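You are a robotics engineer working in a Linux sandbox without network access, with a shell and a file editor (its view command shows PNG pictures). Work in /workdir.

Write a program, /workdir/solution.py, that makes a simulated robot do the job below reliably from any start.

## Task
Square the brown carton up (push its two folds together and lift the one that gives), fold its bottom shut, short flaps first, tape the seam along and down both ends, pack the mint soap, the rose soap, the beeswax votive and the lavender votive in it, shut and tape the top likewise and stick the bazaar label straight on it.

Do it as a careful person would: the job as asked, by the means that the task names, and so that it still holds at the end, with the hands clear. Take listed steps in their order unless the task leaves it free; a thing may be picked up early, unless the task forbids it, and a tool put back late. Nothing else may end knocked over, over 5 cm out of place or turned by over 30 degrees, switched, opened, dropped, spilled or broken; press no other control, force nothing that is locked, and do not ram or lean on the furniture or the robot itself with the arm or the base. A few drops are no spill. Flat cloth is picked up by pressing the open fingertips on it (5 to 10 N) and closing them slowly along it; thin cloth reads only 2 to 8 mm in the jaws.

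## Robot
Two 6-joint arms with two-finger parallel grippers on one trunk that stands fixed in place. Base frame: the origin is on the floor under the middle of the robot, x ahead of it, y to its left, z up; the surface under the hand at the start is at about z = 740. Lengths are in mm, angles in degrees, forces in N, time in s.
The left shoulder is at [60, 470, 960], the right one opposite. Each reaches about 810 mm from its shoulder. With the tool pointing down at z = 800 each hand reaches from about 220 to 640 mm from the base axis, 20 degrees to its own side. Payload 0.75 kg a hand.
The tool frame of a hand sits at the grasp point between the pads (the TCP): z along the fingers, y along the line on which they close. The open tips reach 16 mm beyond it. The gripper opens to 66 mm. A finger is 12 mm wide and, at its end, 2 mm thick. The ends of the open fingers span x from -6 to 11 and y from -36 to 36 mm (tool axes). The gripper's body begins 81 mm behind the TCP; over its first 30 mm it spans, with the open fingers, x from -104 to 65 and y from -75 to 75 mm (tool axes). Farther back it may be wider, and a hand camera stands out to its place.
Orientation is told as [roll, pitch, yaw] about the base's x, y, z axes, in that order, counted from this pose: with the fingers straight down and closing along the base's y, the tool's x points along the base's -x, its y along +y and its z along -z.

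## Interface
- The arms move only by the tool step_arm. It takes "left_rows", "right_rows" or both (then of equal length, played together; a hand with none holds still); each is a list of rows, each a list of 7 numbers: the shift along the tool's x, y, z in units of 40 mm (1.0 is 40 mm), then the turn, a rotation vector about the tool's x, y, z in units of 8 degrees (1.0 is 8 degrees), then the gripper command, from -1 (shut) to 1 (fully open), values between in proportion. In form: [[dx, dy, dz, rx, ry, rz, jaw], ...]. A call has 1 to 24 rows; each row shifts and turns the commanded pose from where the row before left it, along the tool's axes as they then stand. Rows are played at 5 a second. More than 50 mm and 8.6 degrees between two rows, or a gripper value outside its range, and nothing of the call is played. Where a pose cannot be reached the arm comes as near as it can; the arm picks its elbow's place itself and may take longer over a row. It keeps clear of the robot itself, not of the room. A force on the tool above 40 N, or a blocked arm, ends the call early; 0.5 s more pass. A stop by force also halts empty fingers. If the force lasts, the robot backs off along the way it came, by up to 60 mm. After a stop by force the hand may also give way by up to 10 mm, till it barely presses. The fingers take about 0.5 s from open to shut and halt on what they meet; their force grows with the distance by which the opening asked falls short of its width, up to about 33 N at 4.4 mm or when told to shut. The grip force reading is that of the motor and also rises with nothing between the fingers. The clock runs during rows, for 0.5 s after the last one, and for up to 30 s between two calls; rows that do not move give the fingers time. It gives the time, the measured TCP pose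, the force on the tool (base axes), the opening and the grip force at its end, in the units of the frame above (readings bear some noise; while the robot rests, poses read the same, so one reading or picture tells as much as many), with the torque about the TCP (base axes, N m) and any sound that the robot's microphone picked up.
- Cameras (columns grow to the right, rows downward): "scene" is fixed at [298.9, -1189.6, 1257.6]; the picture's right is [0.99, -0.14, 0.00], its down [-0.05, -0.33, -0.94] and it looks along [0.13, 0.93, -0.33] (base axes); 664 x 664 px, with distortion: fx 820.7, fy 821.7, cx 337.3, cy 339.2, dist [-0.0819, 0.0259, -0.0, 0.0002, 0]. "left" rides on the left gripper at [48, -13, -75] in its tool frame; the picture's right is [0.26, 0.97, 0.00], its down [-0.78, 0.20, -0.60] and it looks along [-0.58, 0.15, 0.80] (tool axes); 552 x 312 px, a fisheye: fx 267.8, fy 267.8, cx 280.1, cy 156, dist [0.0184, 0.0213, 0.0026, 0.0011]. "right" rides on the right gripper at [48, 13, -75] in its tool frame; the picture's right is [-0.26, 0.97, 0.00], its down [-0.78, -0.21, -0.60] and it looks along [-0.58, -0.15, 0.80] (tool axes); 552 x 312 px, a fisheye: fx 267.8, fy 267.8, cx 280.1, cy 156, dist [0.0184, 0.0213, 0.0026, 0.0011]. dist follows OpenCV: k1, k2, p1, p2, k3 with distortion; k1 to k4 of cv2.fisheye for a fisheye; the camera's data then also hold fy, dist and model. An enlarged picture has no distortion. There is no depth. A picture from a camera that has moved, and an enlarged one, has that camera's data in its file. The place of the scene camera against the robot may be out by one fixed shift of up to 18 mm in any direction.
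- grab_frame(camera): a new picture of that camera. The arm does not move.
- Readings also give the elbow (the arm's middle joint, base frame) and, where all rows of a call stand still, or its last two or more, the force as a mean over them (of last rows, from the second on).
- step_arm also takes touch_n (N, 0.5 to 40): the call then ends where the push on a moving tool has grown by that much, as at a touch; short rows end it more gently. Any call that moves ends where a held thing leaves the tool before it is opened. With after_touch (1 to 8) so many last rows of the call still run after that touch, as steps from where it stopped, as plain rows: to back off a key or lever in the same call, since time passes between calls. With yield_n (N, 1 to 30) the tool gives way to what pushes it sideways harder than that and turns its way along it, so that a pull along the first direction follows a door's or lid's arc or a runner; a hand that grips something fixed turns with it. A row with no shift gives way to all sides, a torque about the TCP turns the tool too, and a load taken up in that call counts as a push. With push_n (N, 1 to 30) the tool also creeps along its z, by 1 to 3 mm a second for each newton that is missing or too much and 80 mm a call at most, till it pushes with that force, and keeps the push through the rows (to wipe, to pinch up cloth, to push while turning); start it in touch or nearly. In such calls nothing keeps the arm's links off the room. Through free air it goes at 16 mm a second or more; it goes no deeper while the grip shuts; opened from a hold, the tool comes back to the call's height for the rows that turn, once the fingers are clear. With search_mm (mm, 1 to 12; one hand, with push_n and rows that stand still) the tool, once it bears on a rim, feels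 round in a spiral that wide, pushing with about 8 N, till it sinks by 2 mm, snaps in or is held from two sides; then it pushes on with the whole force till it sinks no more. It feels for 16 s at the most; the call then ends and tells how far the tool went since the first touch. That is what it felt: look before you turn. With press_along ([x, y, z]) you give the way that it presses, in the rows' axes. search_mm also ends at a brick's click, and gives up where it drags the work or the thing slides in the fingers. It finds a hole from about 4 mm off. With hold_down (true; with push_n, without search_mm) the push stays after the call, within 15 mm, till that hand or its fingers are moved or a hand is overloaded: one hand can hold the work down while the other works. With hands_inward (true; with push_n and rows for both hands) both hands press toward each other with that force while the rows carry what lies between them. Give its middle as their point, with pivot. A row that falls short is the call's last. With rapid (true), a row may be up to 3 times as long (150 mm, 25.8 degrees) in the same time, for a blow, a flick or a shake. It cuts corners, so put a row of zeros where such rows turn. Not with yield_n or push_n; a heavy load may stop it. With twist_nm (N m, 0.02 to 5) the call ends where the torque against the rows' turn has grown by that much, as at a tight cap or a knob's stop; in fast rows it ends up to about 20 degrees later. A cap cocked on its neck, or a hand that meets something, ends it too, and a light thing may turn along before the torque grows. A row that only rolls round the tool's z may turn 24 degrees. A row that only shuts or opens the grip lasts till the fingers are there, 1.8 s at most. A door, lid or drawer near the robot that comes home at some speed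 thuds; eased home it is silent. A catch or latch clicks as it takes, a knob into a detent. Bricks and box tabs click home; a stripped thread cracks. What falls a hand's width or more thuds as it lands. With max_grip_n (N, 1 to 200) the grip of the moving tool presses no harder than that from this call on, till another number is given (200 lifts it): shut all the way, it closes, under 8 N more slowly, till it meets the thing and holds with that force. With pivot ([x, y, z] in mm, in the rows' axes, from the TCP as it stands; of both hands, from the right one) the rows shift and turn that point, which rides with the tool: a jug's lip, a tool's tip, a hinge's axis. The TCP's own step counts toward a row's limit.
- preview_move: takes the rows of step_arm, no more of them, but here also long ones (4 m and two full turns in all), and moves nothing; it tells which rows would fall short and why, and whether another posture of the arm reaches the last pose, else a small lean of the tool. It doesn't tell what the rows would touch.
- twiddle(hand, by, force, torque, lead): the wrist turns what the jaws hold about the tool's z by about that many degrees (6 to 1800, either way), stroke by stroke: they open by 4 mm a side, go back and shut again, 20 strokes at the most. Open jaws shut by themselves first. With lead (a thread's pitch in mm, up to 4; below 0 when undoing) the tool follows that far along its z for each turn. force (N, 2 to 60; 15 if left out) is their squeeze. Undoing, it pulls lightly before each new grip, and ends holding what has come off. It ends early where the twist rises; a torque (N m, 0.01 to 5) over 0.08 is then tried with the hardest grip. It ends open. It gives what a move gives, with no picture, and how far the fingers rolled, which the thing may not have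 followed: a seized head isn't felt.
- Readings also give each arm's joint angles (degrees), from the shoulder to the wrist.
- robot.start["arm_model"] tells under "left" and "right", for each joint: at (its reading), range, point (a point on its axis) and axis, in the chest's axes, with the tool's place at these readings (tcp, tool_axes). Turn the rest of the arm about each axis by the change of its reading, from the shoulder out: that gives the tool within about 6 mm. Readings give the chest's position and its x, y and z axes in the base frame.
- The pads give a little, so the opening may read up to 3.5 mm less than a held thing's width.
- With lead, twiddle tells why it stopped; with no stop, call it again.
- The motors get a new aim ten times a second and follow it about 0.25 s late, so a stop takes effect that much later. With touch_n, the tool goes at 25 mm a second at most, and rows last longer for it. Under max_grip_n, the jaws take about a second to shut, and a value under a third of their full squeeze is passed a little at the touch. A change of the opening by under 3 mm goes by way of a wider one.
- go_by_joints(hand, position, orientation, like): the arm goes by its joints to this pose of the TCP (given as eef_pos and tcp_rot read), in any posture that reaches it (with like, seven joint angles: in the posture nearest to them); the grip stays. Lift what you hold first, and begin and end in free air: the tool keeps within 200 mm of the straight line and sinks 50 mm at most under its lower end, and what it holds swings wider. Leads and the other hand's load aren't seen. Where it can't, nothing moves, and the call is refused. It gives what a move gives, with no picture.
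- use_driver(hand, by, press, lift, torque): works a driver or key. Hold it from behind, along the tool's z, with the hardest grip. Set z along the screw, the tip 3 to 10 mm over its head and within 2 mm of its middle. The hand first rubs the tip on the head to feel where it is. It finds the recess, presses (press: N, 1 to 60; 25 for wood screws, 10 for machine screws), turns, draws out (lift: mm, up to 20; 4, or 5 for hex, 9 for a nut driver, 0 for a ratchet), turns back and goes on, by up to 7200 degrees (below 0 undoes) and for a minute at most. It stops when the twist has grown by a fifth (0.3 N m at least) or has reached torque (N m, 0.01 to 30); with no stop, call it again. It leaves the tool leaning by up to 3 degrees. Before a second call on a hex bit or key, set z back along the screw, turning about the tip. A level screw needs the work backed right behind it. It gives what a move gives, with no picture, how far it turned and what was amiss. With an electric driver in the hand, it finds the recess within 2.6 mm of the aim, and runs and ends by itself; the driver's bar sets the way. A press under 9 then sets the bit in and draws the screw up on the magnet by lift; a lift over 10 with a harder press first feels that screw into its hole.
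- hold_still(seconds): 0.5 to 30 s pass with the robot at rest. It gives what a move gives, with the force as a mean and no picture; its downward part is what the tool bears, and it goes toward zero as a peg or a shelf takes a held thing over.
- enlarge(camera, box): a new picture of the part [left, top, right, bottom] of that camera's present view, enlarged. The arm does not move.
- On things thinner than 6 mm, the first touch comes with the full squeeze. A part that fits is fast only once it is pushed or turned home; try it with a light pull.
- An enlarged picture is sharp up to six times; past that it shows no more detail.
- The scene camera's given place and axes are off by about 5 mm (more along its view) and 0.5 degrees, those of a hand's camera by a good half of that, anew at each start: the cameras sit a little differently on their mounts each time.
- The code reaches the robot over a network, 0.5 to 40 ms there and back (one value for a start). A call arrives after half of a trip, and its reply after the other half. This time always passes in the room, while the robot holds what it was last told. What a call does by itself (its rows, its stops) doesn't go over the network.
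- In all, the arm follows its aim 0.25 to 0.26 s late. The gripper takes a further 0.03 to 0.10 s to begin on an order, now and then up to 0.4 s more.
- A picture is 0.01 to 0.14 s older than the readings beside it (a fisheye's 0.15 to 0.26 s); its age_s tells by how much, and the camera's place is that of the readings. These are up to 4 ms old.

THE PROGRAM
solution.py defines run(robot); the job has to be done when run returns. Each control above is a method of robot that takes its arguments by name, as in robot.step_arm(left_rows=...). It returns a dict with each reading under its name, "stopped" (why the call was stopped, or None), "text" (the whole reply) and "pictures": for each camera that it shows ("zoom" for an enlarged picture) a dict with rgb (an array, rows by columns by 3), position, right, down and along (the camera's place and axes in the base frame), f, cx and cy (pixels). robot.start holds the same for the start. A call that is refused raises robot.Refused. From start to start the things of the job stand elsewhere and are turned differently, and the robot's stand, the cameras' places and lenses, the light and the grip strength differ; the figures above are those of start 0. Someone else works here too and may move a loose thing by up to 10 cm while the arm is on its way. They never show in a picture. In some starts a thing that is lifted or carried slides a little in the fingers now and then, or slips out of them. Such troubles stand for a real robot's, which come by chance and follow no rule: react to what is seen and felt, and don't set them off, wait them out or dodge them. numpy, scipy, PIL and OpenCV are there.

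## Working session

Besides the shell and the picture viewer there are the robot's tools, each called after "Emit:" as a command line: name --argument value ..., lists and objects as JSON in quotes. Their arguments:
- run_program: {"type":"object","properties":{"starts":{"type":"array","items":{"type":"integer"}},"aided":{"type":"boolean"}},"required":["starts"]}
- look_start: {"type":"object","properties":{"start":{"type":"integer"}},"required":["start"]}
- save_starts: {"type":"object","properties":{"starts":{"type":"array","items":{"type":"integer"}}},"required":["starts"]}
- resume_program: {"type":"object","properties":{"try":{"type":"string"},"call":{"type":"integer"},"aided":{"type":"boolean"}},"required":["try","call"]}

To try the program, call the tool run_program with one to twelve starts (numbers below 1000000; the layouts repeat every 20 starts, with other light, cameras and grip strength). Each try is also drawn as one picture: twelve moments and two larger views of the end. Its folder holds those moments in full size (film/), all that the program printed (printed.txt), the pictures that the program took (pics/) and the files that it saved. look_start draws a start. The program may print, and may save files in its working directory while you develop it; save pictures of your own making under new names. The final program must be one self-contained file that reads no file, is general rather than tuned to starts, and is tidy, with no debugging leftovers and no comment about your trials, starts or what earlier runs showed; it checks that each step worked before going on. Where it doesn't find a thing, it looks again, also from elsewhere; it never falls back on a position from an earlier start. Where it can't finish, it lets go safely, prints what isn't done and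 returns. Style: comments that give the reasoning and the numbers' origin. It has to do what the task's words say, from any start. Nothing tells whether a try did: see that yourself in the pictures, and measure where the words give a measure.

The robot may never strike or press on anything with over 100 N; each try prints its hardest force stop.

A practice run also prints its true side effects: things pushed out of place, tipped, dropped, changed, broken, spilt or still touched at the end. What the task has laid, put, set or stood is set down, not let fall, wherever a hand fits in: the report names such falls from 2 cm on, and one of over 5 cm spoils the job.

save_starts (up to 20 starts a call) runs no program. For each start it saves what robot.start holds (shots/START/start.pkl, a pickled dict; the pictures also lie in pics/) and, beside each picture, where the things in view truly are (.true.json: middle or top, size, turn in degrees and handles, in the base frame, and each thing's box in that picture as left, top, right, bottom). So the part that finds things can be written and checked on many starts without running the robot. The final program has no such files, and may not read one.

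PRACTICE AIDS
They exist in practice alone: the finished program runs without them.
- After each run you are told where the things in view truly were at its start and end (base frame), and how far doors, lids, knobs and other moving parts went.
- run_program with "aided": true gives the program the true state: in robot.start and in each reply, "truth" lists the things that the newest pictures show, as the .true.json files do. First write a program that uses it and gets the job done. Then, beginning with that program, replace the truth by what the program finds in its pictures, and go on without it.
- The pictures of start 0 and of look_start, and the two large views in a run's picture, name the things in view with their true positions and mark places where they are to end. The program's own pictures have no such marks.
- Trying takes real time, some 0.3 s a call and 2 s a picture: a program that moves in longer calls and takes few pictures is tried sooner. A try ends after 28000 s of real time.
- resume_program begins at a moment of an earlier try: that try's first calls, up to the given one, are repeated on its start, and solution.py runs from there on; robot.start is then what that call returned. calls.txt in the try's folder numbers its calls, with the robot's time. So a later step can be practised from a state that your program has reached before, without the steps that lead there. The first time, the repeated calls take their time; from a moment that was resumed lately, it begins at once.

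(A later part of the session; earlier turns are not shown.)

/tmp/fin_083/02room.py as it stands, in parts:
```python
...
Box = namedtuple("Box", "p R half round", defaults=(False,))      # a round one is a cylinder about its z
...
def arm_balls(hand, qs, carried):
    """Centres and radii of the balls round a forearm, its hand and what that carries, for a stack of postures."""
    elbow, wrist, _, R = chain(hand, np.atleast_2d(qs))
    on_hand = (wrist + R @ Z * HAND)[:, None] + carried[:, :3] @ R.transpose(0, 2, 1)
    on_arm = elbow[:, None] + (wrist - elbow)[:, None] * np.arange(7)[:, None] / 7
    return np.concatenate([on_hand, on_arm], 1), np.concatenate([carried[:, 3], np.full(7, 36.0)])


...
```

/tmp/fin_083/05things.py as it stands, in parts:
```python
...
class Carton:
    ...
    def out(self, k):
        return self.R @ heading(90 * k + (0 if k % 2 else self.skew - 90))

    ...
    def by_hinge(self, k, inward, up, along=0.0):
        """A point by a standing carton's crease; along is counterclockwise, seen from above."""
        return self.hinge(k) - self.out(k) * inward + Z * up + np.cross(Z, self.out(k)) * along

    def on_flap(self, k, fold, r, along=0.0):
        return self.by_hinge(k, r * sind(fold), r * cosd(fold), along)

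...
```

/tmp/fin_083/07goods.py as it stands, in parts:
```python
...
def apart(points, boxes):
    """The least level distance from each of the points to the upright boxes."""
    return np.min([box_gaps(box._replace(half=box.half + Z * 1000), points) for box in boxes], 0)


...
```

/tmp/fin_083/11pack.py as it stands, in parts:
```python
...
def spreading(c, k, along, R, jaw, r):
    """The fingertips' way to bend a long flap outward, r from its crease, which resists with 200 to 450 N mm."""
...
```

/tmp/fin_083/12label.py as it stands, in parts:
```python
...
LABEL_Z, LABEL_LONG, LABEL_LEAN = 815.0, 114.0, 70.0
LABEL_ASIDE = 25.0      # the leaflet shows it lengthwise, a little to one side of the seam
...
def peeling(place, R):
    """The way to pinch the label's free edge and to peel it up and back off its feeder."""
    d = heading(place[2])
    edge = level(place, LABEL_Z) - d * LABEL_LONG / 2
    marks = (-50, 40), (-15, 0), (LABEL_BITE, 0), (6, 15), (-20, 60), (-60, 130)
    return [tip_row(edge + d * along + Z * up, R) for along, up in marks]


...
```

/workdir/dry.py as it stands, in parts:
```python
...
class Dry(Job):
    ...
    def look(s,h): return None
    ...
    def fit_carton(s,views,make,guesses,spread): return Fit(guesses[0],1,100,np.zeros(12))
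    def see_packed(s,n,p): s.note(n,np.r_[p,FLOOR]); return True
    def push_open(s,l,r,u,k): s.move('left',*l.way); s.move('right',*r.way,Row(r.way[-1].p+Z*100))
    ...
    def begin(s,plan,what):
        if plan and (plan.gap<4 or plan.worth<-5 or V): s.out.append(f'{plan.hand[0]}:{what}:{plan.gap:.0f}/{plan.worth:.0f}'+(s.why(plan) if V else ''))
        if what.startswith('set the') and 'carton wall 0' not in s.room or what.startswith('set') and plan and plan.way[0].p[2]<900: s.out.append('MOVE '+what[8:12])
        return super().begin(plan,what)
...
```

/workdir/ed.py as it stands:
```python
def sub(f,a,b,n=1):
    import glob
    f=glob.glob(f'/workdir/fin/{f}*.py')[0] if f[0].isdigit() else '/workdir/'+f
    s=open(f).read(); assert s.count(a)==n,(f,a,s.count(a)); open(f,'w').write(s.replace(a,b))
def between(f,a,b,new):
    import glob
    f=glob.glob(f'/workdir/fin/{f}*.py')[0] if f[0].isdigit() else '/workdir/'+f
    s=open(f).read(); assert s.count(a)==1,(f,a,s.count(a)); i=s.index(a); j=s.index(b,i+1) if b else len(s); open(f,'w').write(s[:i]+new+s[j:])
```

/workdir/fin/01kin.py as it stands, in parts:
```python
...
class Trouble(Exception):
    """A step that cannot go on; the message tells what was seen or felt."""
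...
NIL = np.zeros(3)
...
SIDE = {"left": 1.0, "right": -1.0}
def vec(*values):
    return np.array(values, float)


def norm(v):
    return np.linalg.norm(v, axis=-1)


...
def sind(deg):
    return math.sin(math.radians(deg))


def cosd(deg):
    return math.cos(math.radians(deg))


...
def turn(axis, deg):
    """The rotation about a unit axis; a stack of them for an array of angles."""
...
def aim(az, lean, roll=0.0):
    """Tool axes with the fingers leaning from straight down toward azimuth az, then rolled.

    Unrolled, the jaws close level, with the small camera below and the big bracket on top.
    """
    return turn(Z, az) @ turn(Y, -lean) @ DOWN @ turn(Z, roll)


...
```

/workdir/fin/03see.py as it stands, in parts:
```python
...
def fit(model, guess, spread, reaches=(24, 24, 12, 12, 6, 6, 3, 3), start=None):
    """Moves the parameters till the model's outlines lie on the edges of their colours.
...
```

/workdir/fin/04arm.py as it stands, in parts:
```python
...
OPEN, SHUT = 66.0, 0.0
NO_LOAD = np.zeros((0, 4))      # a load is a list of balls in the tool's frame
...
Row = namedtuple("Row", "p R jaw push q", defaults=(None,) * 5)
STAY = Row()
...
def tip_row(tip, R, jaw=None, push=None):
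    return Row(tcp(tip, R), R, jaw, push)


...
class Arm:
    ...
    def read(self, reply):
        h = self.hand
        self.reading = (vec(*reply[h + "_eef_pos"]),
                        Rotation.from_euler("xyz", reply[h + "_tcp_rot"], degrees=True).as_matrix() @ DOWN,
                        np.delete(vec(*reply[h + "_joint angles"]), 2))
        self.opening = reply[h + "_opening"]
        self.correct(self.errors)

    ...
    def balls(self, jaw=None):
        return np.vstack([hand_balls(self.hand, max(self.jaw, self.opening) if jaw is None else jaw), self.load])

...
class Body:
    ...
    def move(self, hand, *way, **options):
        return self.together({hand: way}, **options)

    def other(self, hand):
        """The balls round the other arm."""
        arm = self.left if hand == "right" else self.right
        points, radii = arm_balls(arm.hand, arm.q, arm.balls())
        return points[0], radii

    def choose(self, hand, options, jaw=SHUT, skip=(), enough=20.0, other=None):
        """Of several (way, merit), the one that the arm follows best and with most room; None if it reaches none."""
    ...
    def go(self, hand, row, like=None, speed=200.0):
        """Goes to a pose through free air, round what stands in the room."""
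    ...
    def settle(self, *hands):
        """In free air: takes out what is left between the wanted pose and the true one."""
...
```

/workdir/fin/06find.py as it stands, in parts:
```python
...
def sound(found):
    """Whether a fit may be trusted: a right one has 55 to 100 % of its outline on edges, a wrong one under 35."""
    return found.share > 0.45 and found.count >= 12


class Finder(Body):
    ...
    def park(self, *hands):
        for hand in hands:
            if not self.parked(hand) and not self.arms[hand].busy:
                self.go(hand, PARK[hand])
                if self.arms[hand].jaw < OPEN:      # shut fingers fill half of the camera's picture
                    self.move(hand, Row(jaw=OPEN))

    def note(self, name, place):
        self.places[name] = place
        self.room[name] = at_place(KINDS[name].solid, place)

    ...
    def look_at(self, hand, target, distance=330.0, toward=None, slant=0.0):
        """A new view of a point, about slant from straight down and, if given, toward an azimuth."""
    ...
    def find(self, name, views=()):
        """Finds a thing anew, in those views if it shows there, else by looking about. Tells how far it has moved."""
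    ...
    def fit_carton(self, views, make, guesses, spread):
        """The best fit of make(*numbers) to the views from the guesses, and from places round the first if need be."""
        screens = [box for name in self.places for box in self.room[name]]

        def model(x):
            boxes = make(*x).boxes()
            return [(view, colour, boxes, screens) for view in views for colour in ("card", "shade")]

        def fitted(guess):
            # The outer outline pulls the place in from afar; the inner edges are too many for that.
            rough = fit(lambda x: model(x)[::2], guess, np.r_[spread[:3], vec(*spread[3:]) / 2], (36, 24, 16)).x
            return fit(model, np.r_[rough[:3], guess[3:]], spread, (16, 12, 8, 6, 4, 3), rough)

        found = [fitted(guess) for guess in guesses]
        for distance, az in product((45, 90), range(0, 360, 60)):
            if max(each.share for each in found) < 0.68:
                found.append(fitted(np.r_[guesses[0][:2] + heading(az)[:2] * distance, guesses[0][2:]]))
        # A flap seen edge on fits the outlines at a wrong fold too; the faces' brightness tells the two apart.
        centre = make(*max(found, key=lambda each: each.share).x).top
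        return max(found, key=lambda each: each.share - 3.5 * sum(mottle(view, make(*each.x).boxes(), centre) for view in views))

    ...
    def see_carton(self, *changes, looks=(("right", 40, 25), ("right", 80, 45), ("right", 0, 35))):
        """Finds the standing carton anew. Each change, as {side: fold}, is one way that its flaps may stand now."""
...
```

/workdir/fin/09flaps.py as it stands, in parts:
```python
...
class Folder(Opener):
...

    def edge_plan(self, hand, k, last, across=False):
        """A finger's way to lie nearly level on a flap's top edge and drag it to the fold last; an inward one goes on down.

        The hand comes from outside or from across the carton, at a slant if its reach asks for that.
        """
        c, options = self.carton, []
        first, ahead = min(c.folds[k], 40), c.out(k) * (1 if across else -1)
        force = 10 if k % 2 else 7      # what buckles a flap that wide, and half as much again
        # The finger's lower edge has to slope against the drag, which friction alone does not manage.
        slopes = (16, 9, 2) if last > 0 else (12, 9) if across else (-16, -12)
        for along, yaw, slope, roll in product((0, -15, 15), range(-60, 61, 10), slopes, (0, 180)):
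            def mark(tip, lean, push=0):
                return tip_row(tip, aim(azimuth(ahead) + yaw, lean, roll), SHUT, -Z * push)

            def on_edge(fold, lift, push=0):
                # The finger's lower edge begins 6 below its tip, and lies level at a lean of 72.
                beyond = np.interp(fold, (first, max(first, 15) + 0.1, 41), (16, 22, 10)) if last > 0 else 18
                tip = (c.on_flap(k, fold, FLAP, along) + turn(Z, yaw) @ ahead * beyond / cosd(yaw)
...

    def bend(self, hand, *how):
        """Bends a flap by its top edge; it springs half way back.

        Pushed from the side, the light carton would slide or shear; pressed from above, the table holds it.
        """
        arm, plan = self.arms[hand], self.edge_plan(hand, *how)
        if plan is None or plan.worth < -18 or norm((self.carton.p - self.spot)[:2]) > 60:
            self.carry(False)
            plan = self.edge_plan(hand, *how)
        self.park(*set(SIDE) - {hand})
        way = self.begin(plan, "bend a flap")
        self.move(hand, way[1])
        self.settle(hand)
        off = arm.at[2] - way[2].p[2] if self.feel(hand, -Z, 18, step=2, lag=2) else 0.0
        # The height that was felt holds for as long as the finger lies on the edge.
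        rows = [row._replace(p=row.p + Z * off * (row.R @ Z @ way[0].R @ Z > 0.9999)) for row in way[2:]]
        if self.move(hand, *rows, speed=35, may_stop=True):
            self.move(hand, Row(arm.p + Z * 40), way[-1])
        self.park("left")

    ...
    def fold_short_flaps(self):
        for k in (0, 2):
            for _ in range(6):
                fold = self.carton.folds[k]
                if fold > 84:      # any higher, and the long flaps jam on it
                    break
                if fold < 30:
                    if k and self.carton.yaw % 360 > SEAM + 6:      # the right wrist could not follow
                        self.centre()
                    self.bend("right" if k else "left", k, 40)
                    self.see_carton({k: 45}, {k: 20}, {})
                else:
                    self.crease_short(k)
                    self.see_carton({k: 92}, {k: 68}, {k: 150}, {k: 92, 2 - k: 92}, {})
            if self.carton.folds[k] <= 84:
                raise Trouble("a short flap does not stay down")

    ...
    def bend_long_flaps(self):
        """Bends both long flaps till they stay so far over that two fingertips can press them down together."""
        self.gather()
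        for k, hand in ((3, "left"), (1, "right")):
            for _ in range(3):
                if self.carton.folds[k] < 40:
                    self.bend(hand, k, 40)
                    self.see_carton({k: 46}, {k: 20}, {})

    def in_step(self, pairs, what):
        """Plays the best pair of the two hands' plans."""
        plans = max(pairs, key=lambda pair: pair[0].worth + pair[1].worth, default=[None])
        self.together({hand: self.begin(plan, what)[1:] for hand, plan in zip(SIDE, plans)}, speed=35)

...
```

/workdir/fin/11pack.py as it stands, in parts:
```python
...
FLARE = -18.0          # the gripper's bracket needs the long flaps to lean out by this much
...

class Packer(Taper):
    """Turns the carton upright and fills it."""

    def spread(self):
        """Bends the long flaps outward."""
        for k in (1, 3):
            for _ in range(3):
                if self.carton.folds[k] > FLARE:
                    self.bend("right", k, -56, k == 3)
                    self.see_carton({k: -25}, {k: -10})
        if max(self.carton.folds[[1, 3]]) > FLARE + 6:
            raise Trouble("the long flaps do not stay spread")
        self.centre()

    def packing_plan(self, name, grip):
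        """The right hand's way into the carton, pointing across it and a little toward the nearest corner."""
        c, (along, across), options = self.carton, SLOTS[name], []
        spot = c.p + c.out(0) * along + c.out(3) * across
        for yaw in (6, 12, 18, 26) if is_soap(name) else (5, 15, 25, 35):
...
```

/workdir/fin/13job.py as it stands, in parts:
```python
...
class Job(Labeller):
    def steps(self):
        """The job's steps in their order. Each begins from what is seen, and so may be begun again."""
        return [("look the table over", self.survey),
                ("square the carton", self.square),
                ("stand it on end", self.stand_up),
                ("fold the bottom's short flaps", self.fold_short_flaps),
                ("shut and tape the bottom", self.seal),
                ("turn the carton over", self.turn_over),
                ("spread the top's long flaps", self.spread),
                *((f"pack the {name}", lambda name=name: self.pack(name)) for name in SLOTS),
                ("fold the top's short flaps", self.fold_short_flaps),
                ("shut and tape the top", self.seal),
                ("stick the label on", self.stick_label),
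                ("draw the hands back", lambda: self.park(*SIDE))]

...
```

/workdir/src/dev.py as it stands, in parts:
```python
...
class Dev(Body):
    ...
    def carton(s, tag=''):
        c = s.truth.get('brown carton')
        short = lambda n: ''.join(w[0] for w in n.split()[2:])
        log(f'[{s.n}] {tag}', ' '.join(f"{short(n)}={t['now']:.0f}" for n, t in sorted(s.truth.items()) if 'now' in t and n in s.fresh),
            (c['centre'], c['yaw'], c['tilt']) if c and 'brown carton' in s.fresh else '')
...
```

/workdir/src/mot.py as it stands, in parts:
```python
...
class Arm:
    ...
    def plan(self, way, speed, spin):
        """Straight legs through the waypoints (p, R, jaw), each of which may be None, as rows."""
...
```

```bash
cd /workdir && cat fin/10*.py fin/12*.py
```

```text
# ---------------------------------------------------------------- taping

GUN_Z = 769.0      # the middle of the lying gun, about which the next two points are given
GRIP, ROLLER = vec(-48, -17.3, -5), vec(141.5, -50.5, 0)
GUN_LEAN, GUN_DROOP = 42.0, 11.0      # lifted, the gun sinks between the pads till its handle meets the palm
GUN_SAG = vec(0, -0.35, -0.2, 0, 0, 0)
GUN_BALLS = np.array([(36, 9, 0, 58), (135, -45, 0, 32), (95, -25, 0, 32), (-140, -17, 0, 20), (-100, -17, 0, 20)], float)

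# The roller's way as (along the seam, above the top, the gun's tilt, forces along and down); its radius is 12.
# Tape sticks only to a wall that the roller meets first, and the blade clears the far corner only from -60 on.
END_WALL, TAPE_DOWN = LONG / 2 + BOARD, 52.0      # the leaflet shows the tape half way down the ends
STRIP_START = [(-150, 20, 15), (-145, -TAPE_DOWN, 15), (-122, -TAPE_DOWN, 15), (-122, -10, 12)]
STRIP_MIDDLE = [(-50, 5, -8, 1, 4), (0, 5, -15, 1, 4), (90, 5, -15, 1, 4), (88, 6, -60, 0, 2)]
STRIP_END = [(122, -8, -62), (122, -TAPE_DOWN, -62), (152, -TAPE_DOWN, -60), (160, 30, -52), (140, 70, -40)]


def gun_way(place):
    """The right hand's way to the lying gun's handle, from behind, and up with it."""
    p, R = level(place, GUN_Z) + turn(Z, place[2]) @ GRIP, aim(place[2], GUN_LEAN, 180)
    return [Row(p - R[:, 2] * 70 + Z * 30, R, 50), Row(p - R[:, 2] * 40, R), Row(p, R), Row(p + Z * 75, R)]


def gun_in_hand(x):
    """The gun's middle and axes in the tool's frame, from the grip's place on it and the tool's turns against it."""
    axes = (from_rotvec(vec(x[4], 0, x[5])) @ aim(0, x[3], 180)).T
    return -axes @ x[:3], axes


class Taper(Folder):
    """Works the tape gun with the right hand."""

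    def __init__(self, robot):
        super().__init__(robot)
        self.gun, self.gun_place = gun_in_hand(vec(*GRIP, GUN_LEAN + GUN_DROOP, 0, 0)), None
        self.mark, self.taped = None, False      # where the roller is wanted; whether the upper seam is taped

    def see_gun_in_hand(self):
        """Measures how the gun sits in the fingers; tells whether it is there."""
        arm, view = self.right, self.look("right")

        def model(x):
            p, R = gun_in_hand(x)
            p, R = arm.at + arm.axes @ (p - R @ Z * GUN_Z), arm.axes @ R
            return [(view, colour, moved(boxes, p, R), moved(screens, p, R)) for colour, boxes, screens in KINDS["tape gun"].parts]

        found = fit(model, (*GRIP, GUN_LEAN + GUN_DROOP, 0, 0), (8, 1, 4, 6, 2, 2))
        self.gun = p, R = gun_in_hand(found.x)
        arm.load = np.column_stack([p + GUN_BALLS[:, :3] @ R.T, GUN_BALLS[:, 3]])
        return 16 < arm.opening < 28 and found.count > 20

    def take_gun(self):
        for _ in range(4):
            self.find("tape gun")
            place = self.places["tape gun"]
            self.begin(self.choose("right", [(gun_way(place), 0)], 50, ("tape gun",)), "grip the tape gun")
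            if self.find("tape gun", [self.look("right")]) > 12 or norm(self.right.p - gun_way(place)[0].p) > 1:
                continue
            way = gun_way(self.places["tape gun"])
            self.move("right", way[1], speed=80)
            self.settle("right")
            self.move("right", way[2], speed=80)
            self.move("right", Row(jaw=SHUT), STAY, STAY, STAY, max_grip_n=200)
            if 16 < self.right.opening < 28:      # the handle is 22 thick
                self.right.bias = self.right.bias + GUN_SAG
                if not self.move("right", way[3], STAY, speed=80, may_stop=True) and self.see_gun_in_hand():
                    self.gun_place = self.places["tape gun"] if self.gun_place is None else self.gun_place
                    self.forget("tape gun")
                    return
                self.move("right", way[2])
                self.drop_gun()
            self.move("right", Row(jaw=50), STAY, *way[1::-1])
        raise Trouble("the tape gun could not be taken")

    def drop_gun(self):
        self.right.bias, self.right.load = self.right.bias - GUN_SAG, NO_LOAD

    def put_gun(self):
        """Lays the gun where it was. Its nose lands first, and it turns level between the pads."""
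        p, R = self.gun
        grip = -R.T @ p
        way = gun_way(self.gun_place + level(turn(Z, self.gun_place[2]) @ (grip - GRIP), 0))
        if self.right.opening > 10:      # else it has slipped out
            self.begin(self.choose("right", [([way[3]], 0)], 22), "lay the tape gun down")
            self.move("right", Row(way[2].p + Z * ((grip - GRIP)[2] + 9)), speed=60)
            self.feel("right", -Z, 21, lag=2)
            self.move("right", Row(jaw=50), STAY, STAY)
            self.drop_gun()
            self.move("right", Row(self.right.p + Z * 6), *way[1::-1], speed=80)
        else:
            self.drop_gun()
        self.note("tape gun", self.gun_place)
        self.find("tape gun", [self.look("right")])

    def rolling(self, along, up, tilt, push_along=0.0, push_down=0.0):
        """The tool's pose for a mark of the roller's way."""
        e, (p, R) = self.carton.out(1) @ turn(Z, 90), self.gun
        nose, back = e * sind(tilt) - Z * cosd(tilt), -e * cosd(tilt) - Z * sind(tilt)
        axes = np.column_stack([nose, back, np.cross(nose, back)]) @ R.T
        return Row(self.carton.top + e * along + Z * up - axes @ (p + R @ ROLLER), axes, SHUT, e * push_along - Z * push_down)

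    def roll(self, *marks, speed=50.0):
        """Takes the roller through the marks, and gives its place as (along, across, up)."""
        way = []
        for a, b in zip([self.mark, *marks], marks):
            # The gun turns about its roller, which straight legs of the tool follow only if they are short.
            a, b = (np.pad(vec(*mark), (0, 5 - len(mark))) for mark in (a, b))
            way += [self.rolling(*mark) for mark in np.linspace(a, b, int(abs(a[2] - b[2]) / 6) + 2)[1:]]
        self.move("right", *way, speed=speed)
        self.mark, (p, R) = marks[-1], self.gun
        return (self.right.at + self.right.axes @ (p + R @ ROLLER) - self.carton.top) @ self.carton.R

    def press_wall(self, mark, opening):
        """Presses the roller on an end wall till the handle prises the jaws 2 mm apart; gives the push for that.

        The tape needs about 4 N. The force reading cannot tell that, but the grip gives way at about 5.
        """
        for force in np.arange(3, 15, 1.25) * -np.sign(mark[0]):
            self.roll((*mark, force), (*mark, force), speed=30)
            if self.right.opening > opening + 1.8:
                break
        return force

    def holding_plan(self, strip):
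        """The left hand's way to press the carton down behind the roller, clear of the gun at the far wall."""
        c = self.carton
        points, radii = arm_balls("right", strip.qs[-len(strip.qs) // 3::2], self.right.balls(22))
        other = points.reshape(-1, 3), np.tile(radii, len(points))
        options = []
        for along, yaw, lean, roll in product((35, 15, -5), range(0, 60, 10), (45, 55, 65), (180, 0)):
            R = aim(c.yaw + 90 + yaw, lean, roll)
            options.append(([tip_row(c.by_hinge(3, inward, up, along), R, SHUT, -Z * force)
                             for inward, up, force in ((-20, 60, 0), (58, 25, 0), (58, 3, 0), (58, 3, 13))], along / 10))
        return self.choose("left", options, SHUT, ("carton",), other=other)

    def seal(self):
        """Shuts the long flaps and tapes them; a strip that broke off is covered by a whole one."""
        for _ in range(3):
            if not self.taped:
                self.shut_long_flaps()
                self.take_gun()
                self.taped = self.lay_strip()
                self.put_gun()
            self.park("left")
            self.taped &= min(self.see_carton({}, {1: 45, 3: 45}, looks=END_LOOKS).folds[[1, 3]]) > 78
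            if self.taped:
                return
        raise Trouble("the tape does not go on in one piece")

    def lay_strip(self):
        """Lays tape from the near end wall over the seam and down the far one, while the left hand holds the carton.

        Tells whether it went on in one piece: it rips off the roll every 30 mm, and snaps where it ends.
        """
        marks = STRIP_START + STRIP_MIDDLE + STRIP_END
        plan = self.choose("right", [([self.rolling(*mark) for mark in marks], 0)], 22, ("carton",))
        self.begin(plan, "run the tape gun over the carton")
        hold = self.holding_plan(plan)
        if hold is None or not self.see_gun_in_hand():
            raise Trouble("the tape cannot be laid")
        self.heard, self.mark = "", STRIP_START[0]
        self.roll(STRIP_START[1], speed=80)
        self.settle("right")
        opening = self.right.opening
        force = self.press_wall(STRIP_START[2], opening)
        wall = self.roll((*STRIP_START[3], force), speed=30)[0]
        # Pressed on the wall, the roller jumps forward as it tops the corner. It is set down close to that.
        for up in range(-6, 25, 3):
            if self.roll((STRIP_START[3][0], up, 10, force))[0] > wall + 14:
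                break
        near = self.heard.count("rip")
        self.roll((-98, up, 8), (-98, 5, 5, 0, 4), (-96, 5, 5, 0, 4), speed=25)
        self.roll(*STRIP_MIDDLE[:2])
        # Half the strip holds the flaps while the left hand moves round behind the roller.
        self.move("left", Row(push=NIL), Row(self.left.p + Z * 30), speed=80)
        self.go("left", hold.way[0], hold.qs[0])
        self.roll(*STRIP_MIDDLE[2:])
        self.move("left", *hold.way[1:], STAY)
        top = max(self.roll((92, 6, -60, 1, 2))[2], 8)
        for along in range(96, 150, 4):
            if top - self.roll((along, 6, -60, 1, 2))[2] > 5:
                break
        # The roller has dropped off the corner. The tape bridges the gap only if the wall is met close below that.
        up = -8
        self.roll((along, up, -62))
        force, so_far = self.press_wall((122, up, -62), opening), self.heard.count("rip")
        self.roll((122, up + 8 - TAPE_DOWN, -62, force), speed=20)
        whole = near > 0 and self.heard.count("rip") > so_far and "snap" not in self.heard
        self.roll(*STRIP_END[2:], speed=60)
        if self.heard.rfind("snap") <= self.heard.rfind("rip"):      # the carton is not let go while it hangs on the tape
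            self.roll((120, 130, -30), speed=60)
        self.move("left", Row(push=NIL), *hold.way[1::-1], speed=80)
        return whole


# ---------------------------------------------------------------- the label

LABEL_Z, LABEL_LONG, LABEL_LEAN = 815.0, 114.0, 70.0
LABEL_ASIDE = 25.0      # the leaflet shows it lengthwise, a little to one side of the seam
LABEL_BITE = 16.0       # how far over its edge the fingertips go


def peeling(place, R):
    """The way to pinch the label's free edge and to peel it up and back off its feeder."""
    d = heading(place[2])
    edge = level(place, LABEL_Z) - d * LABEL_LONG / 2
    marks = (-50, 40), (-15, 0), (LABEL_BITE, 0), (6, 15), (-20, 60), (-60, 130)
    return [tip_row(edge + d * along + Z * up, R) for along, up in marks]


class Labeller(Packer):
    """The left hand lays the label on; the right one rubs it down."""

    def on_top(self, along, up):
        return self.carton.top + self.carton.R @ vec(along, -LABEL_ASIDE, up)

    def label_plans(self):
        """(peeling, laying, the tool's axes against the label); a far label is pinched at a slant."""
        place, found = self.places["label"], []
        for roll, side in product((90, -90), range(-40, 41, 10)):
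            R = aim(0, LABEL_LEAN, roll) @ turn(Y, side)
            # The label hangs down by 35 degrees, so its far end lands first, and the rest is rolled on.
            laying = [tip_row(self.on_top(along, up), turn(Z, self.carton.yaw + 180) @ R)
                      for along, up in ((30, 120), (30, 60), (37, 35), (43, 12), (70, 16), (95, 55))]
            plans = [self.choose("left", [(peeling(place, turn(Z, place[2]) @ R), -abs(side) / 4)], 36, ("label",), 12),
                     self.choose("left", [(laying, -abs(side) / 4)], 16, ("carton",), 12)]
            if all(plans):
                found.append((*plans, R))
        if not found:
            raise Trouble("the left hand does not reach the label")
        return max(found, key=lambda each: min(each[0].worth, each[1].worth))

    def take_label(self):
        """Peels the label off; gives the plan for laying it."""
        self.park("right")
        for _ in range(3):
            self.find("label")
            peel, laying, R = self.label_plans()
            self.go("left", peel.way[0]._replace(jaw=36), peel.qs[0])
            if self.find("label", [self.look("left")]) > 12 or norm(self.left.p - peel.way[0].p) > 1:
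                continue
            way = peeling(self.places["label"], turn(Z, self.places["label"][2]) @ R)
            self.move("left", way[1])
            self.settle("left")
            self.move("left", way[2], Row(jaw=SHUT), STAY, STAY, STAY, max_grip_n=200)
            self.move("left", *way[3:], speed=40)
            self.look("left")
            self.left.load = np.array([[*(Z * 16 + R.T @ vec(cosd(35), 0, -sind(35)) * far), 45] for far in (25, 55, 85)])
            return laying
        raise Trouble("the label could not be taken")

    def rubbing_plan(self):
        options = [([tip_row(self.on_top(along, up), aim(self.carton.yaw + yaw, lean, roll), 44)
                     for along, up in ((-12, 70), (-12, 0), (-52, 0))], -abs(yaw) / 3)
                   for yaw, lean, roll in product((0, -15, -30), (15, 25, 35), (0, 180))]
        return self.choose("right", options, 44, ("carton",), other=self.other("right"))

    def stick_label(self):
        way = self.begin(self.take_label(), "lay the label on")
        self.move("left", way[1], speed=50)
        self.settle("left")
        self.move("left", *way[2:4], speed=40)
        self.left.load = NO_LOAD
        above, down, _ = self.begin(self.rubbing_plan(), "rub the label down")
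        self.move("right", Row(down.p + Z * 12), down, Row(push=-Z * 7), STAY, speed=50)
        # The lower finger is glued to the label, and comes off only while that is held down.
        self.move("left", Row(jaw=16), STAY, STAY, *way[4:], speed=30)
        self.park("left")
        e = self.carton.R[:, 0]
        for end in (64, -42):
            self.move("right", Row(down.p + Z * 10), down, Row(push=-Z * 6), Row(down.p + e * end), STAY,
                      Row(push=NIL), Row(down.p + e * end + Z * 30), speed=40)
        self.move("right", Row(above.p))
        self.see_carton()
```

```bash
cd /workdir && ls runs | grep -E "^06[34]"; ls runs/064*/ runs/064*/pics | head -50; cat runs/064*/log.txt | cut -c1-220 | tail -22
```

```text
063_start13
064_start13
runs/064_start13/:
calls.txt
film
film.png
log.txt
pics
printed.txt
rec.pkl
s005_a.jpg
s007_b.jpg
s009_c.jpg
s011_open.jpg
s012_o.jpg
s014_back.jpg
s016_back.jpg
s018_back.jpg
s020_l.jpg
solution.py

runs/064_start13/pics:
273_left.json
273_left.png
274_scene.json
274_scene.png
277_scene.json
277_scene.png
278_zoom.json
278_zoom.png
280_zoom.json
280_zoom.png
282_zoom.json
282_zoom.png
284_zoom.json
284_zoom.png
285_left.json
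285_left.png
287_zoom.json
287_zoom.png
289_zoom.json
289_zoom.png
291_zoom.json
291_zoom.png
293_left.json
293_left.png
[5] label  {'centre': [430.0, -171.0, 952.0], 'size': [76.0, 114.0, 0.0], 'yaw': -140.0, 'tilt': 35, 'foot_top_z': [920.0, 984.0]} True in tool [-14.  -14.4  52.7] o 0.4
[7] label  {'centre': [434.0, -167.0, 937.0], 'size': [76.0, 114.0, 0.0], 'yaw': -140.0, 'tilt': 18, 'foot_top_z': [919.0, 955.0]} True in tool [-11.2  -0.6  54. ] o 0.4
[9] label  {'centre': [434.0, -163.0, 927.0], 'size': [76.0, 114.0, 0.0], 'yaw': -140.0, 'tilt': 3, 'foot_top_z': [918.0, 936.0]} True in tool [-9.8  6.  52.8] o 0.4
[11] label  {'centre': [433.0, -162.0, 924.0], 'size': [76.0, 114.0, 0.0], 'yaw': -140.0, 'tilt': 4, 'foot_top_z': [919.0, 929.0]} True in tool [-9.2  1.2 52.8] o 15.4
[14] label  {'centre': [426.0, -153.0, 926.0], 'size': [76.0, 114.0, 0.0], 'yaw': -140.0, 'tilt': 3, 'foot_top_z': [923.0, 930.0]} True in tool [-9.7  1.8 51.8] o 15.4
[16] label  {'centre': [409.0, -132.0, 938.0], 'size': [76.0, 114.0, 0.0], 'yaw': -140.0, 'tilt': 8, 'foot_top_z': [929.0, 947.0]} True in tool [-9.5  9.7 46.8] o 15.6
[18] label  {'centre': [434.0, -164.0, 919.0], 'size': [76.0, 114.0, 0.0], 'yaw': -139.0, 'tilt': 2, 'foot_top_z': [919.0, 920.0]} True in tool [ -9.5  -8.5 142. ] o 16.2
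[20] label  {'centre': [434.0, -164.0, 919.0], 'size': [76.0, 114.0, 0.0], 'yaw': -139.0, 'tilt': 2, 'foot_top_z': [919.0, 920.0]} True in tool [  3.    9.3 135.6] o 66.1
```

```bash
cd /workdir && ls runs/063*/pics | grep png | tr '\n' ' '; python3 - <<'E'
import cv2,glob,numpy as np
fs=sorted(glob.glob('/workdir/runs/063*/pics/*left.png'))[-3:]+sorted(glob.glob('/workdir/runs/064*/pics/*left.png'))
print(fs)
ims=[cv2.imread(f) for f in fs][:6]; ims+=[0*ims[0]]*(6-len(ims))
cv2.imwrite('/workdir/pics/a.png',np.vstack([np.hstack(ims[i:i+2]) for i in (0,2,4)]))
E
cat runs/063*/log.txt | cut -c1-220 | tail -12
```

```text
250_zoom.png 251_scene.png 252_scene.png 255_left.png 257_left.png 258_scene.png 259_zoom.png 261_zoom.png 263_zoom.png 265_zoom.png 267_zoom.png 268_left.png 270_zoom.png 271_left.png ['/workdir/runs/063_start13/pics/257_left.png', '/workdir/runs/063_start13/pics/268_left.png', '/workdir/runs/063_start13/pics/271_left.png', '/workdir/runs/064_start13/pics/273_left.png', '/workdir/runs/064_start13/pics/285_left.png', '/workdir/runs/064_start13/pics/293_left.png']
left worth/gap [-30.3 -11.3] q [  44.4   30.7  118.7 -121.6   50.5   62.6] az 0 lean 70
[11] label  {'centre': [625.0, 220.0, 816.0], 'size': [76.0, 114.0, 0.0], 'yaw': -90.0, 'tilt': 0, 'foot_top_z': [815.0, 817.0]} True in tool [-0.1  6.3 53.4] o 3.8
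[13] label  {'centre': [615.0, 222.0, 824.0], 'size': [76.0, 114.0, 0.0], 'yaw': -89.0, 'tilt': 3, 'foot_top_z': [815.0, 832.0]} True in tool [ 0.1  4.5 54.3] o 0.3
[13]  l p=[562.4 221.4 838. ] e=[3.4 1.4 2.5] F=[10.6 -6.7 -7.4] o=0.3 q=[  39   39  107 -126   47   61]
[15] label  {'centre': [579.0, 216.0, 845.0], 'size': [76.0, 114.0, 0.0], 'yaw': -89.0, 'tilt': 33, 'foot_top_z': [815.0, 875.0]} True in tool [ -3.  -16.9  55.7] o 0.3
[15]  l p=[532.4 218.9 879.8] e=[-0.6 -1.1 -0.7] F=[ 7.1 -4.7 -6.5] o=0.3 q=[  42   30  114 -120   46   57]
[17] label  {'centre': [537.0, 214.0, 912.0], 'size': [76.0, 114.0, 0.0], 'yaw': -90.0, 'tilt': 37, 'foot_top_z': [879.0, 945.0]} True in tool [ -5.3 -21.4  55.1] o 0.3
[17]  l p=[492.3 219.2 950.7] e=[-0.7 -0.8  0.2] F=[ 6.3 -6.2 -4.9] o=0.3 q=[  46   16  120 -109   46   45]
[21] label  {'centre': [430.0, -170.0, 951.0], 'size': [76.0, 114.0, 0.0], 'yaw': -140.0, 'tilt': 35, 'foot_top_z': [920.0, 983.0]} True in tool [-14.  -14.7  52.8] o 0.3
[ 450. -168.  919.] 131.34777721969368
```

View /workdir/pics/a.png

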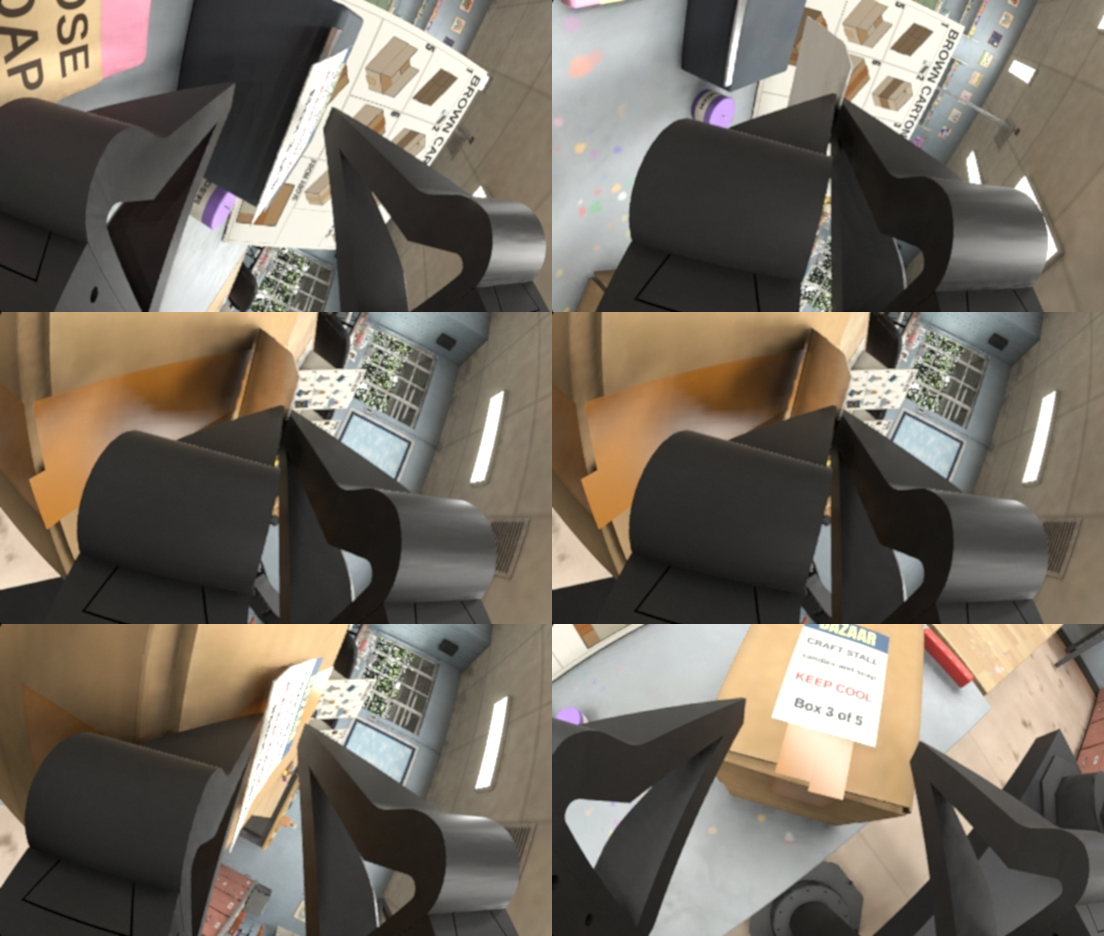

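```bash
cd /workdir
cat > /tmp/e1.py <<'E'
from ed import *
sub('06','''        # A flap seen edge on fits the outlines at a wrong fold too; the faces' brightness tells the two apart.
        centre = make(*max(found, key=lambda each: each.share).x).top
''','''        best = max(found, key=lambda each: each.share).x
        found += [fitted(np.r_[best[:3], guess[3:]]) for guess, each in zip(guesses, found) if norm(each.x[:3] - best[:3]) > 4]
        # A flap seen edge on fits the outlines at a wrong fold too; the faces' brightness tells the two apart.
        centre = make(*best).top
''')
sub('09','''                if fold < 30:
''','''                if fold < 38:      # any steeper, and the fingertip would push the carton along the table
''')
sub('09','''    def edge_plan(self, hand, k, last, across=False):
        """A finger's way to lie nearly level on a flap's top edge and drag it to the fold last; an inward one goes on down.

        The hand comes from outside or from across the carton, at a slant if its reach asks for that.
        """
        c, options = self.carton, []
        first, ahead = min(c.folds[k], 40), c.out(k) * (1 if across else -1)
''','''    def edge_plan(self, hand, k, last):
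        """A finger's way to lie nearly level on a flap's top edge and push it to the fold last; an inward one goes on down.

        The hand comes at a slant if its reach asks for that.
        """
        c, options = self.carton, []
        first, ahead = min(c.folds[k], 40), -c.out(k) * np.sign(last)
''')
sub('09','(16, 9, 2) if last > 0 else (12, 9) if across else (-16, -12)','(16, 9, 2) if last > 0 else (12, 9)')
sub('09','''    def bend(self, hand, *how):''','''    def bend(self, hand, k, last=40):''')
sub('09','''self.edge_plan(hand, *how)
        if plan''','''self.edge_plan(hand, k, last)
        if plan''')
sub('09','''self.edge_plan(hand, *how)
        self.park''','''self.edge_plan(hand, k, last)
        self.park''')
sub('09','self.bend("right" if k else "left", k, 40)','self.bend("right" if k else "left", k)')
sub('09','self.bend(hand, k, 40)','self.bend(hand, k)')
sub('09','self.see_carton({k: 92}, {k: 68}, {k: 150}, {k: 92, 2 - k: 92}, {})','self.see_carton({k: 92}, {k: 68}, {k: 150}, {k: 92, 2 - k: 92}, {})')
sub('11','''class Packer(Taper):
    """Turns the carton upright and fills it."""

    def spread(self):
        """Bends the long flaps outward."""
        for k in (1, 3):
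            for _ in range(3):
                if self.carton.folds[k] > FLARE:
                    self.bend("right", k, -56, k == 3)
                    self.see_carton({k: -25}, {k: -10})
''','''def spreading(c, k, along, R, jaw, r):
    """The fingertips' way to bend a long flap outward, r from its crease, which resists with up to 450 N mm."""
    way = [tip_row(c.by_hinge(k, 22, up, along), R, jaw, NIL) for up in (110, r)]
    for fold, moment in (0, 0), (-8, 200), (-20, 290), (-35, 380), (-50, 450), (-50, 450), (-32, 150), (-15, 0):
        fold = min(fold, c.folds[k] - moment / 16)      # a flap that is bent already is a spring of 16 N mm a degree
        normal = c.out(k) * cosd(fold) + Z * sind(fold)
        way.append(tip_row(c.on_flap(k, fold, r, along) - normal * 5, R, jaw, normal * moment / r))
    return way + [tip_row(c.by_hinge(k, 8, up, along), R, jaw, NIL) for up in (60, 110)]


class Packer(Taper):
    """Spreads the upright carton's long flaps and fills it."""

    def pull_apart(self):
        """Both hands bend the long flaps outward against each other."""
        c, pairs = self.carton, []
        self.park(*SIDE)
        for along in (25, 45, 65):
            # The left fingertip pulls between the two right ones, so that the light carton cannot spin away.
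            options = [(spreading(c, 1, -along, aim(c.yaw + 90, lean, roll), OPEN, 60), 0) for lean, roll in product((-7, 0, 10), (0, 180))]
            right = self.choose("right", options, OPEN, ("carton flap 1",), 15)
            if right:
                points, radii = arm_balls("right", right.qs[3], self.right.balls(OPEN))
                axes = [aim(*way) for way in product(range(0, 360, 20), (10, 25, 40, 50), (0, 90, -90, 180))]
                options = [(spreading(c, 3, along, R, SHUT, 50), -along / 10) for R in axes if R[:, 2] @ c.out(3) > -0.12]
                left = self.choose("left", options, SHUT, ("carton flap 3",), 15, (points[0], radii))
                pairs += [(left, right)] * bool(left)
        self.in_step(pairs, "spread the long flaps")
        self.park("left")

    def spread(self):
        """Bends the long flaps outward. The left arm is too soft for that, so the far one is finished by its edge."""
        for k in (1, 1, 1, 3, 3, 3):
            if self.carton.folds[k] > FLARE:
                self.centre()
                if k == 1:
                    self.pull_apart()
                else:
                    self.bend("right", k, -56)
                self.see_carton({k: -25}, {k: -10}, {1: -25, 3: -25})
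''')
src=open('/workdir/fin/12label.py').read()
a=src.index('class Labeller')
src=src[:a]+'''def label_box(x):
    """The label by its middle, its azimuth and the angle at which it hangs."""
    return [Box(x[:3], turn(Z, x[3]) @ turn(Y, x[4]), vec(LABEL_LONG, 76, 0.6) / 2)]


class Labeller(Packer):
    """The left hand lays the label on; the right one rubs it down."""

    def __init__(self, robot):
        super().__init__(robot)
        self.pinch = None      # the tool's axes against the label, while the left hand holds it

    def on_top(self, along, up):
        return self.carton.top + self.carton.R @ vec(along, -LABEL_ASIDE, up)

    def laying(self, R):
        """The label hangs down by 35 degrees, so its far end lands first, and the rest is rolled on."""
        return [tip_row(self.on_top(along, up), turn(Z, self.carton.yaw + 180) @ R)
                for along, up in ((30, 120), (30, 60), (37, 35), (43, 12), (70, 16), (95, 55))]

    def peeling_plan(self):
        """(plan, the tool's axes against the label); a far label is pinched at a slant."""
        place, found = self.places["label"], []
        for roll, side in product((90, -90), range(-40, 41, 10)):
            R = aim(0, LABEL_LEAN, roll) @ turn(Y, side)
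            plans = [self.choose("left", [(peeling(place, turn(Z, place[2]) @ R), -abs(side) / 4)], 36, ("label",), 12),
                     self.choose("left", [(self.laying(R), -abs(side) / 4)], 16, ("carton",), 12)]
            if all(plans):
                found.append((min(plan.worth for plan in plans), plans[0], R))
        if not found:
            raise Trouble("the left hand does not reach the label")
        return max(found, key=lambda each: each[0])[1:]

    def peel_label(self):
        self.park("right")
        for _ in range(3):
            self.find("label")
            peel, R = self.peeling_plan()
            self.go("left", peel.way[0]._replace(jaw=36), peel.qs[0])
            if self.find("label", [self.look("left")]) > 12 or norm(self.left.p - peel.way[0].p) > 1:
                continue
            way = peeling(self.places["label"], turn(Z, self.places["label"][2]) @ R)
            self.move("left", way[1])
            self.settle("left")
            self.move("left", way[2], Row(jaw=SHUT), STAY, STAY, STAY, max_grip_n=200)
            self.move("left", *way[3:], speed=40)
            self.left.load = np.array([[*(Z * 16 + R.T @ vec(cosd(35), 0, -sind(35)) * far), 45] for far in (25, 55, 85)])
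            self.pinch, self.feeder = R, self.places.pop("label")
            return
        raise Trouble("the label could not be taken")

    def see_label(self, middle, hang):
        """How far the label at about that place is turned against the seam; None if it is not there."""
        for slant in (25, 10):
            view = self.look_at("right", middle, 280, self.carton.yaw, slant)
            found = fit(lambda x: [(view, "white", label_box(x), ())], np.r_[middle, self.carton.yaw + 180, hang],
                        (12, 12, 2 + hang / 5, 8, 1 + hang / 3), (24, 16, 10, 6, 4, 3))
            if sound(found):
                return found.x[3] - self.carton.yaw - 180
        return None

    def rubbing_plan(self):
        options = [([tip_row(self.on_top(along, up), aim(self.carton.yaw + yaw, lean, roll), 44)
                     for along, up in ((-12, 70), (-12, 0), (-52, 0))], -abs(yaw) / 3)
                   for yaw, lean, roll in product((0, -15, -30), (15, 25, 35), (0, 180))]
        return self.choose("right", options, 44, ("carton",), other=self.other("right"))

    def lay_label(self):
        """Lays the label on the carton, and lets go of it while the right hand holds it down."""
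        for _ in range(3):
            if self.pinch is None:
                self.peel_label()
            self.begin(self.choose("left", [(self.laying(self.pinch), 0)], 16, ("carton",)), "lay the label on")
            askew = self.see_label(self.on_top(-5, 99), 35)
            if askew is not None:
                break
            self.left.load, self.pinch = NO_LOAD, None
            self.note("label", self.feeder)
        else:
            raise Trouble("the label does not come off its feeder")
        way = self.laying(turn(Z, -askew) @ self.pinch)
        self.move("left", *way[:2], speed=50)
        self.settle("left")
        self.move("left", *way[2:4], speed=40)
        self.left.load = NO_LOAD
        above, down, _ = self.begin(self.rubbing_plan(), "hold the label down")
        self.move("right", Row(down.p + Z * 12), down, Row(push=-Z * 7), STAY, speed=50)
        # The lower finger is glued to the label, and comes off only while that is held down.
        self.move("left", Row(jaw=16), STAY, STAY, *way[4:], speed=30)
        self.park("left")
        self.move("right", Row(push=NIL), above)

    def rub_label(self):
        above, down, _ = self.begin(self.rubbing_plan(), "rub the label down")
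        for end in (64, -42):
            far = down.p + self.carton.R[:, 0] * end
            self.move("right", Row(down.p + Z * 10), down, Row(push=-Z * 6), Row(far), STAY, Row(push=NIL), Row(far + Z * 30), speed=40)
        self.move("right", above)
        askew = self.see_label(self.on_top(0, 1), 0)
        if askew is None or abs(askew) > 10:
            raise Trouble("the label does not lie straight on the carton")
'''
open('/workdir/fin/12label.py','w').write(src)
sub('12','''        self.pinch = None      # the tool's axes against the label, while the left hand holds it
''','''        self.pinch = self.feeder = None      # once the label is peeled: the tool's axes against it, and where it was
''')
sub('13','''                ("stick the label on", self.stick_label),
''','''                ("lay the label on", self.lay_label),
                ("rub the label down", self.rub_label),
''')
E
PYTHONPATH=. python3 /tmp/e1.py
sed -i "s/    def see_packed(s,n,p)/    def see_label(s,m,h): s.look_at('right',m,280,s.carton.yaw,25); return 0\n    def see_packed(s,n,p)/" dry.py
(V=1 timeout 500 python3 dry.py 15 | tr '|' '\n' | tail -42 > /tmp/d15.txt &  V=1 timeout 500 python3 dry.py 9 | tr '|' '\n' | tail -42 > /tmp/d9.txt; wait); cut -c1-170 /tmp/d15.txt | tail -36; echo; cut -c1-170 /tmp/d9.txt | tail -8
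```

```text
 r:grip the tape gun:27/7 az5 lean42 x0.7 ape gun=-18@5/9 
 r:run the tape gun over the carton:85/19 az62 lean40 x-0.6  wall 0=-20@28/41  flap 0=-27@22/41  flap 1=-31@9/41  wall 2=-29@7/41  flap 2=-30@8/41  flap 3=-31@8/41 her ar
 r:lay the tape gun down:45/7 az5 lean42 x0.7  
 l:turn the carton over:22/9 az-62 lean72 x0.5  wall 0=-1@7/50  flap 0=1@9/50  flap 3=6@38/50 
 r:turn the carton over:50/11 az100 lean60 x0.9  flap 1=-3@38/50  wall 2=-7@8/50  flap 2=-6@9/50  flap 3=8@8/50 
 l:spread the long flaps:17/2 az-40 lean40 x0.6  flap 3=-12@5/15 
 r:spread the long flaps:38/14 az43 lean7 x-0.1  flap 1=-5@3/14 
 r:bend a flap:7/2 az33 lean81 x1.0  wall 1=8@3/16  flap 1=7@3/16  flap 3=-16@11/16 
 r:grip the mint soap:4/2 az75 lean26 x-0.4 nt soap=-18@3/7  flap 3=6@3/7 
 r:set the mint soap down:6/-9 az69 lean26 x-0.4 table=-20@7/8  wall 0=-29@7/8  wall 1=-11@7/8  flap 1=6@6/8  wall 3=-24@7/8 
 r:grip the rose soap:11/8 az105 lean15 x-0.3 table=8@3/7 se soap=-18@3/7 
 r:set the rose soap down:18/9 az75 lean15 x-0.3 table=-27@3/4 
 MOVE rose 
 r:grip the rose soap:23/12 az75 lean26 x-0.4 se soap=-18@3/7 
 r:set the rose soap down:6/0 az-111 lean26 x-0.4 table=-20@7/8  wall 1=-24@7/8  wall 2=-29@7/8  wall 3=-11@7/8  flap 3=6@6/8 nt soap=0@7/8 
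 r:grip the beeswax votive:29/11 az87 lean26 x-0.4  votive=-22@3/7 
 r:set the beeswax votive down:3/-13 az18 lean26 x-0.4 table=-9@7/8  wall 2=-18@7/8  wall 3=-13@7/8  flap 3=-3@4/8 se soap=2@7/8 
 l:grip the lavender votive:29/11 az-65 lean28 x-0.5  votive=-22@3/7 
 l:set the lavender votive down:29/9 az-105 lean28 x-0.5 table=-16@3/4 
 MOVE lave 
 r:grip the lavender votive:28/11 az90 lean26 x-0.4  votive=-22@3/7 
 r:set the lavender votive down:3/-1 az-162 lean26 x-0.4 table=-9@7/8  wall 0=-18@7/8  wall 1=-13@7/8  flap 1=-3@4/8 nt soap=2@7/8 
 l:bend a flap:19/8 az-37 lean88 x1.0  flap 0=-10@14/21 
 r:crease a short flap:20/16 az53 lean10 x-0.2  wall 0=-12@9/11  flap 0=-15@9/11 
 r:bend a flap:13/3 az123 lean87 x-1.0  flap 2=-15@9/21 
 r:crease a short flap:20/14 az-127 lean10 x-0.2  wall 2=-12@9/11  flap 2=-15@9/11 
 l:push the long flaps upright:106/3 az-102 lean60 x-0.9  flap 3=-12@6/13 
 r:push the long flaps upright:80/13 az73 lean60 x-0.9  flap 1=-10@6/13 
 l:bend a flap:8/-4 az-97 lean84 x1.0  flap 0=8@13/20  flap 3=-17@11/20 
 r:bend a flap:18/6 az53 lean88 x1.0  flap 1=-13@15/20 
 l:shut the long flaps:64/14 az-57 lean45 x0.7  flap 0=7@6/7  flap 1=-13@6/7  flap 3=-15@6/7 
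 r:grip the tape gun:27/7 az5 lean42 x0.7 ape gun=-18@5/9 
 r:run the tape gun over the carton:41/19 az62 lean40 x-0.6  wall 0=-20@29/41  flap 0=-27@22/41  flap 1=-31@8/41  wall 2=-29@7/41  flap 2=-30@8/41  flap 3=-31@9/41 her ar
 r:lay the tape gun down:45/7 az5 lean42 x0.7  
 l:lay the label on:-20/-69 az-79 lean73 x0.2  flap 0=-38@7/11  flap 1=-19@7/11  flap 2=-41@5/11  wall 3=4@8/11  flap 3=-46@4/11 nt soap=-5@8/11 se soap=-8@6/11  votive=-
 TROUBLE lay the label on: the left arm finds no way to [ 395. -141.  970.]

 r:bend a flap:18/6 az53 lean88 x1.0  flap 1=-13@15/20 
 l:shut the long flaps:64/14 az-57 lean45 x0.7  flap 0=7@6/7  flap 1=-13@6/7  flap 3=-15@6/7 
 r:grip the tape gun:27/18 az25 lean42 x0.7 ape gun=-18@5/9 
 r:run the tape gun over the carton:41/19 az62 lean40 x-0.6  wall 0=-20@29/41  flap 0=-27@22/41  flap 1=-31@8/41  wall 2=-29@7/41  flap 2=-30@8/41  flap 3=-31@9/41 her ar
 r:lay the tape gun down:45/18 az25 lean42 x0.7  
 l:lay the label on:-20/-62 az-89 lean75 x0.2  flap 0=-38@7/11  flap 1=-19@7/11  flap 2=-41@5/11  wall 3=2@6/11  flap 3=-46@4/11 nt soap=-5@8/11 se soap=-8@6/11  votive=-
 r:hold the label down:46/19 az133 lean35 x0.6  flap 1=1@5/6  flap 2=5@5/6  flap 3=0@5/6 
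 r:rub the label down:62/20 az133 lean35 x0.6  flap 1=1@5/6  flap 2=5@5/6  flap 3=0@5/6
```

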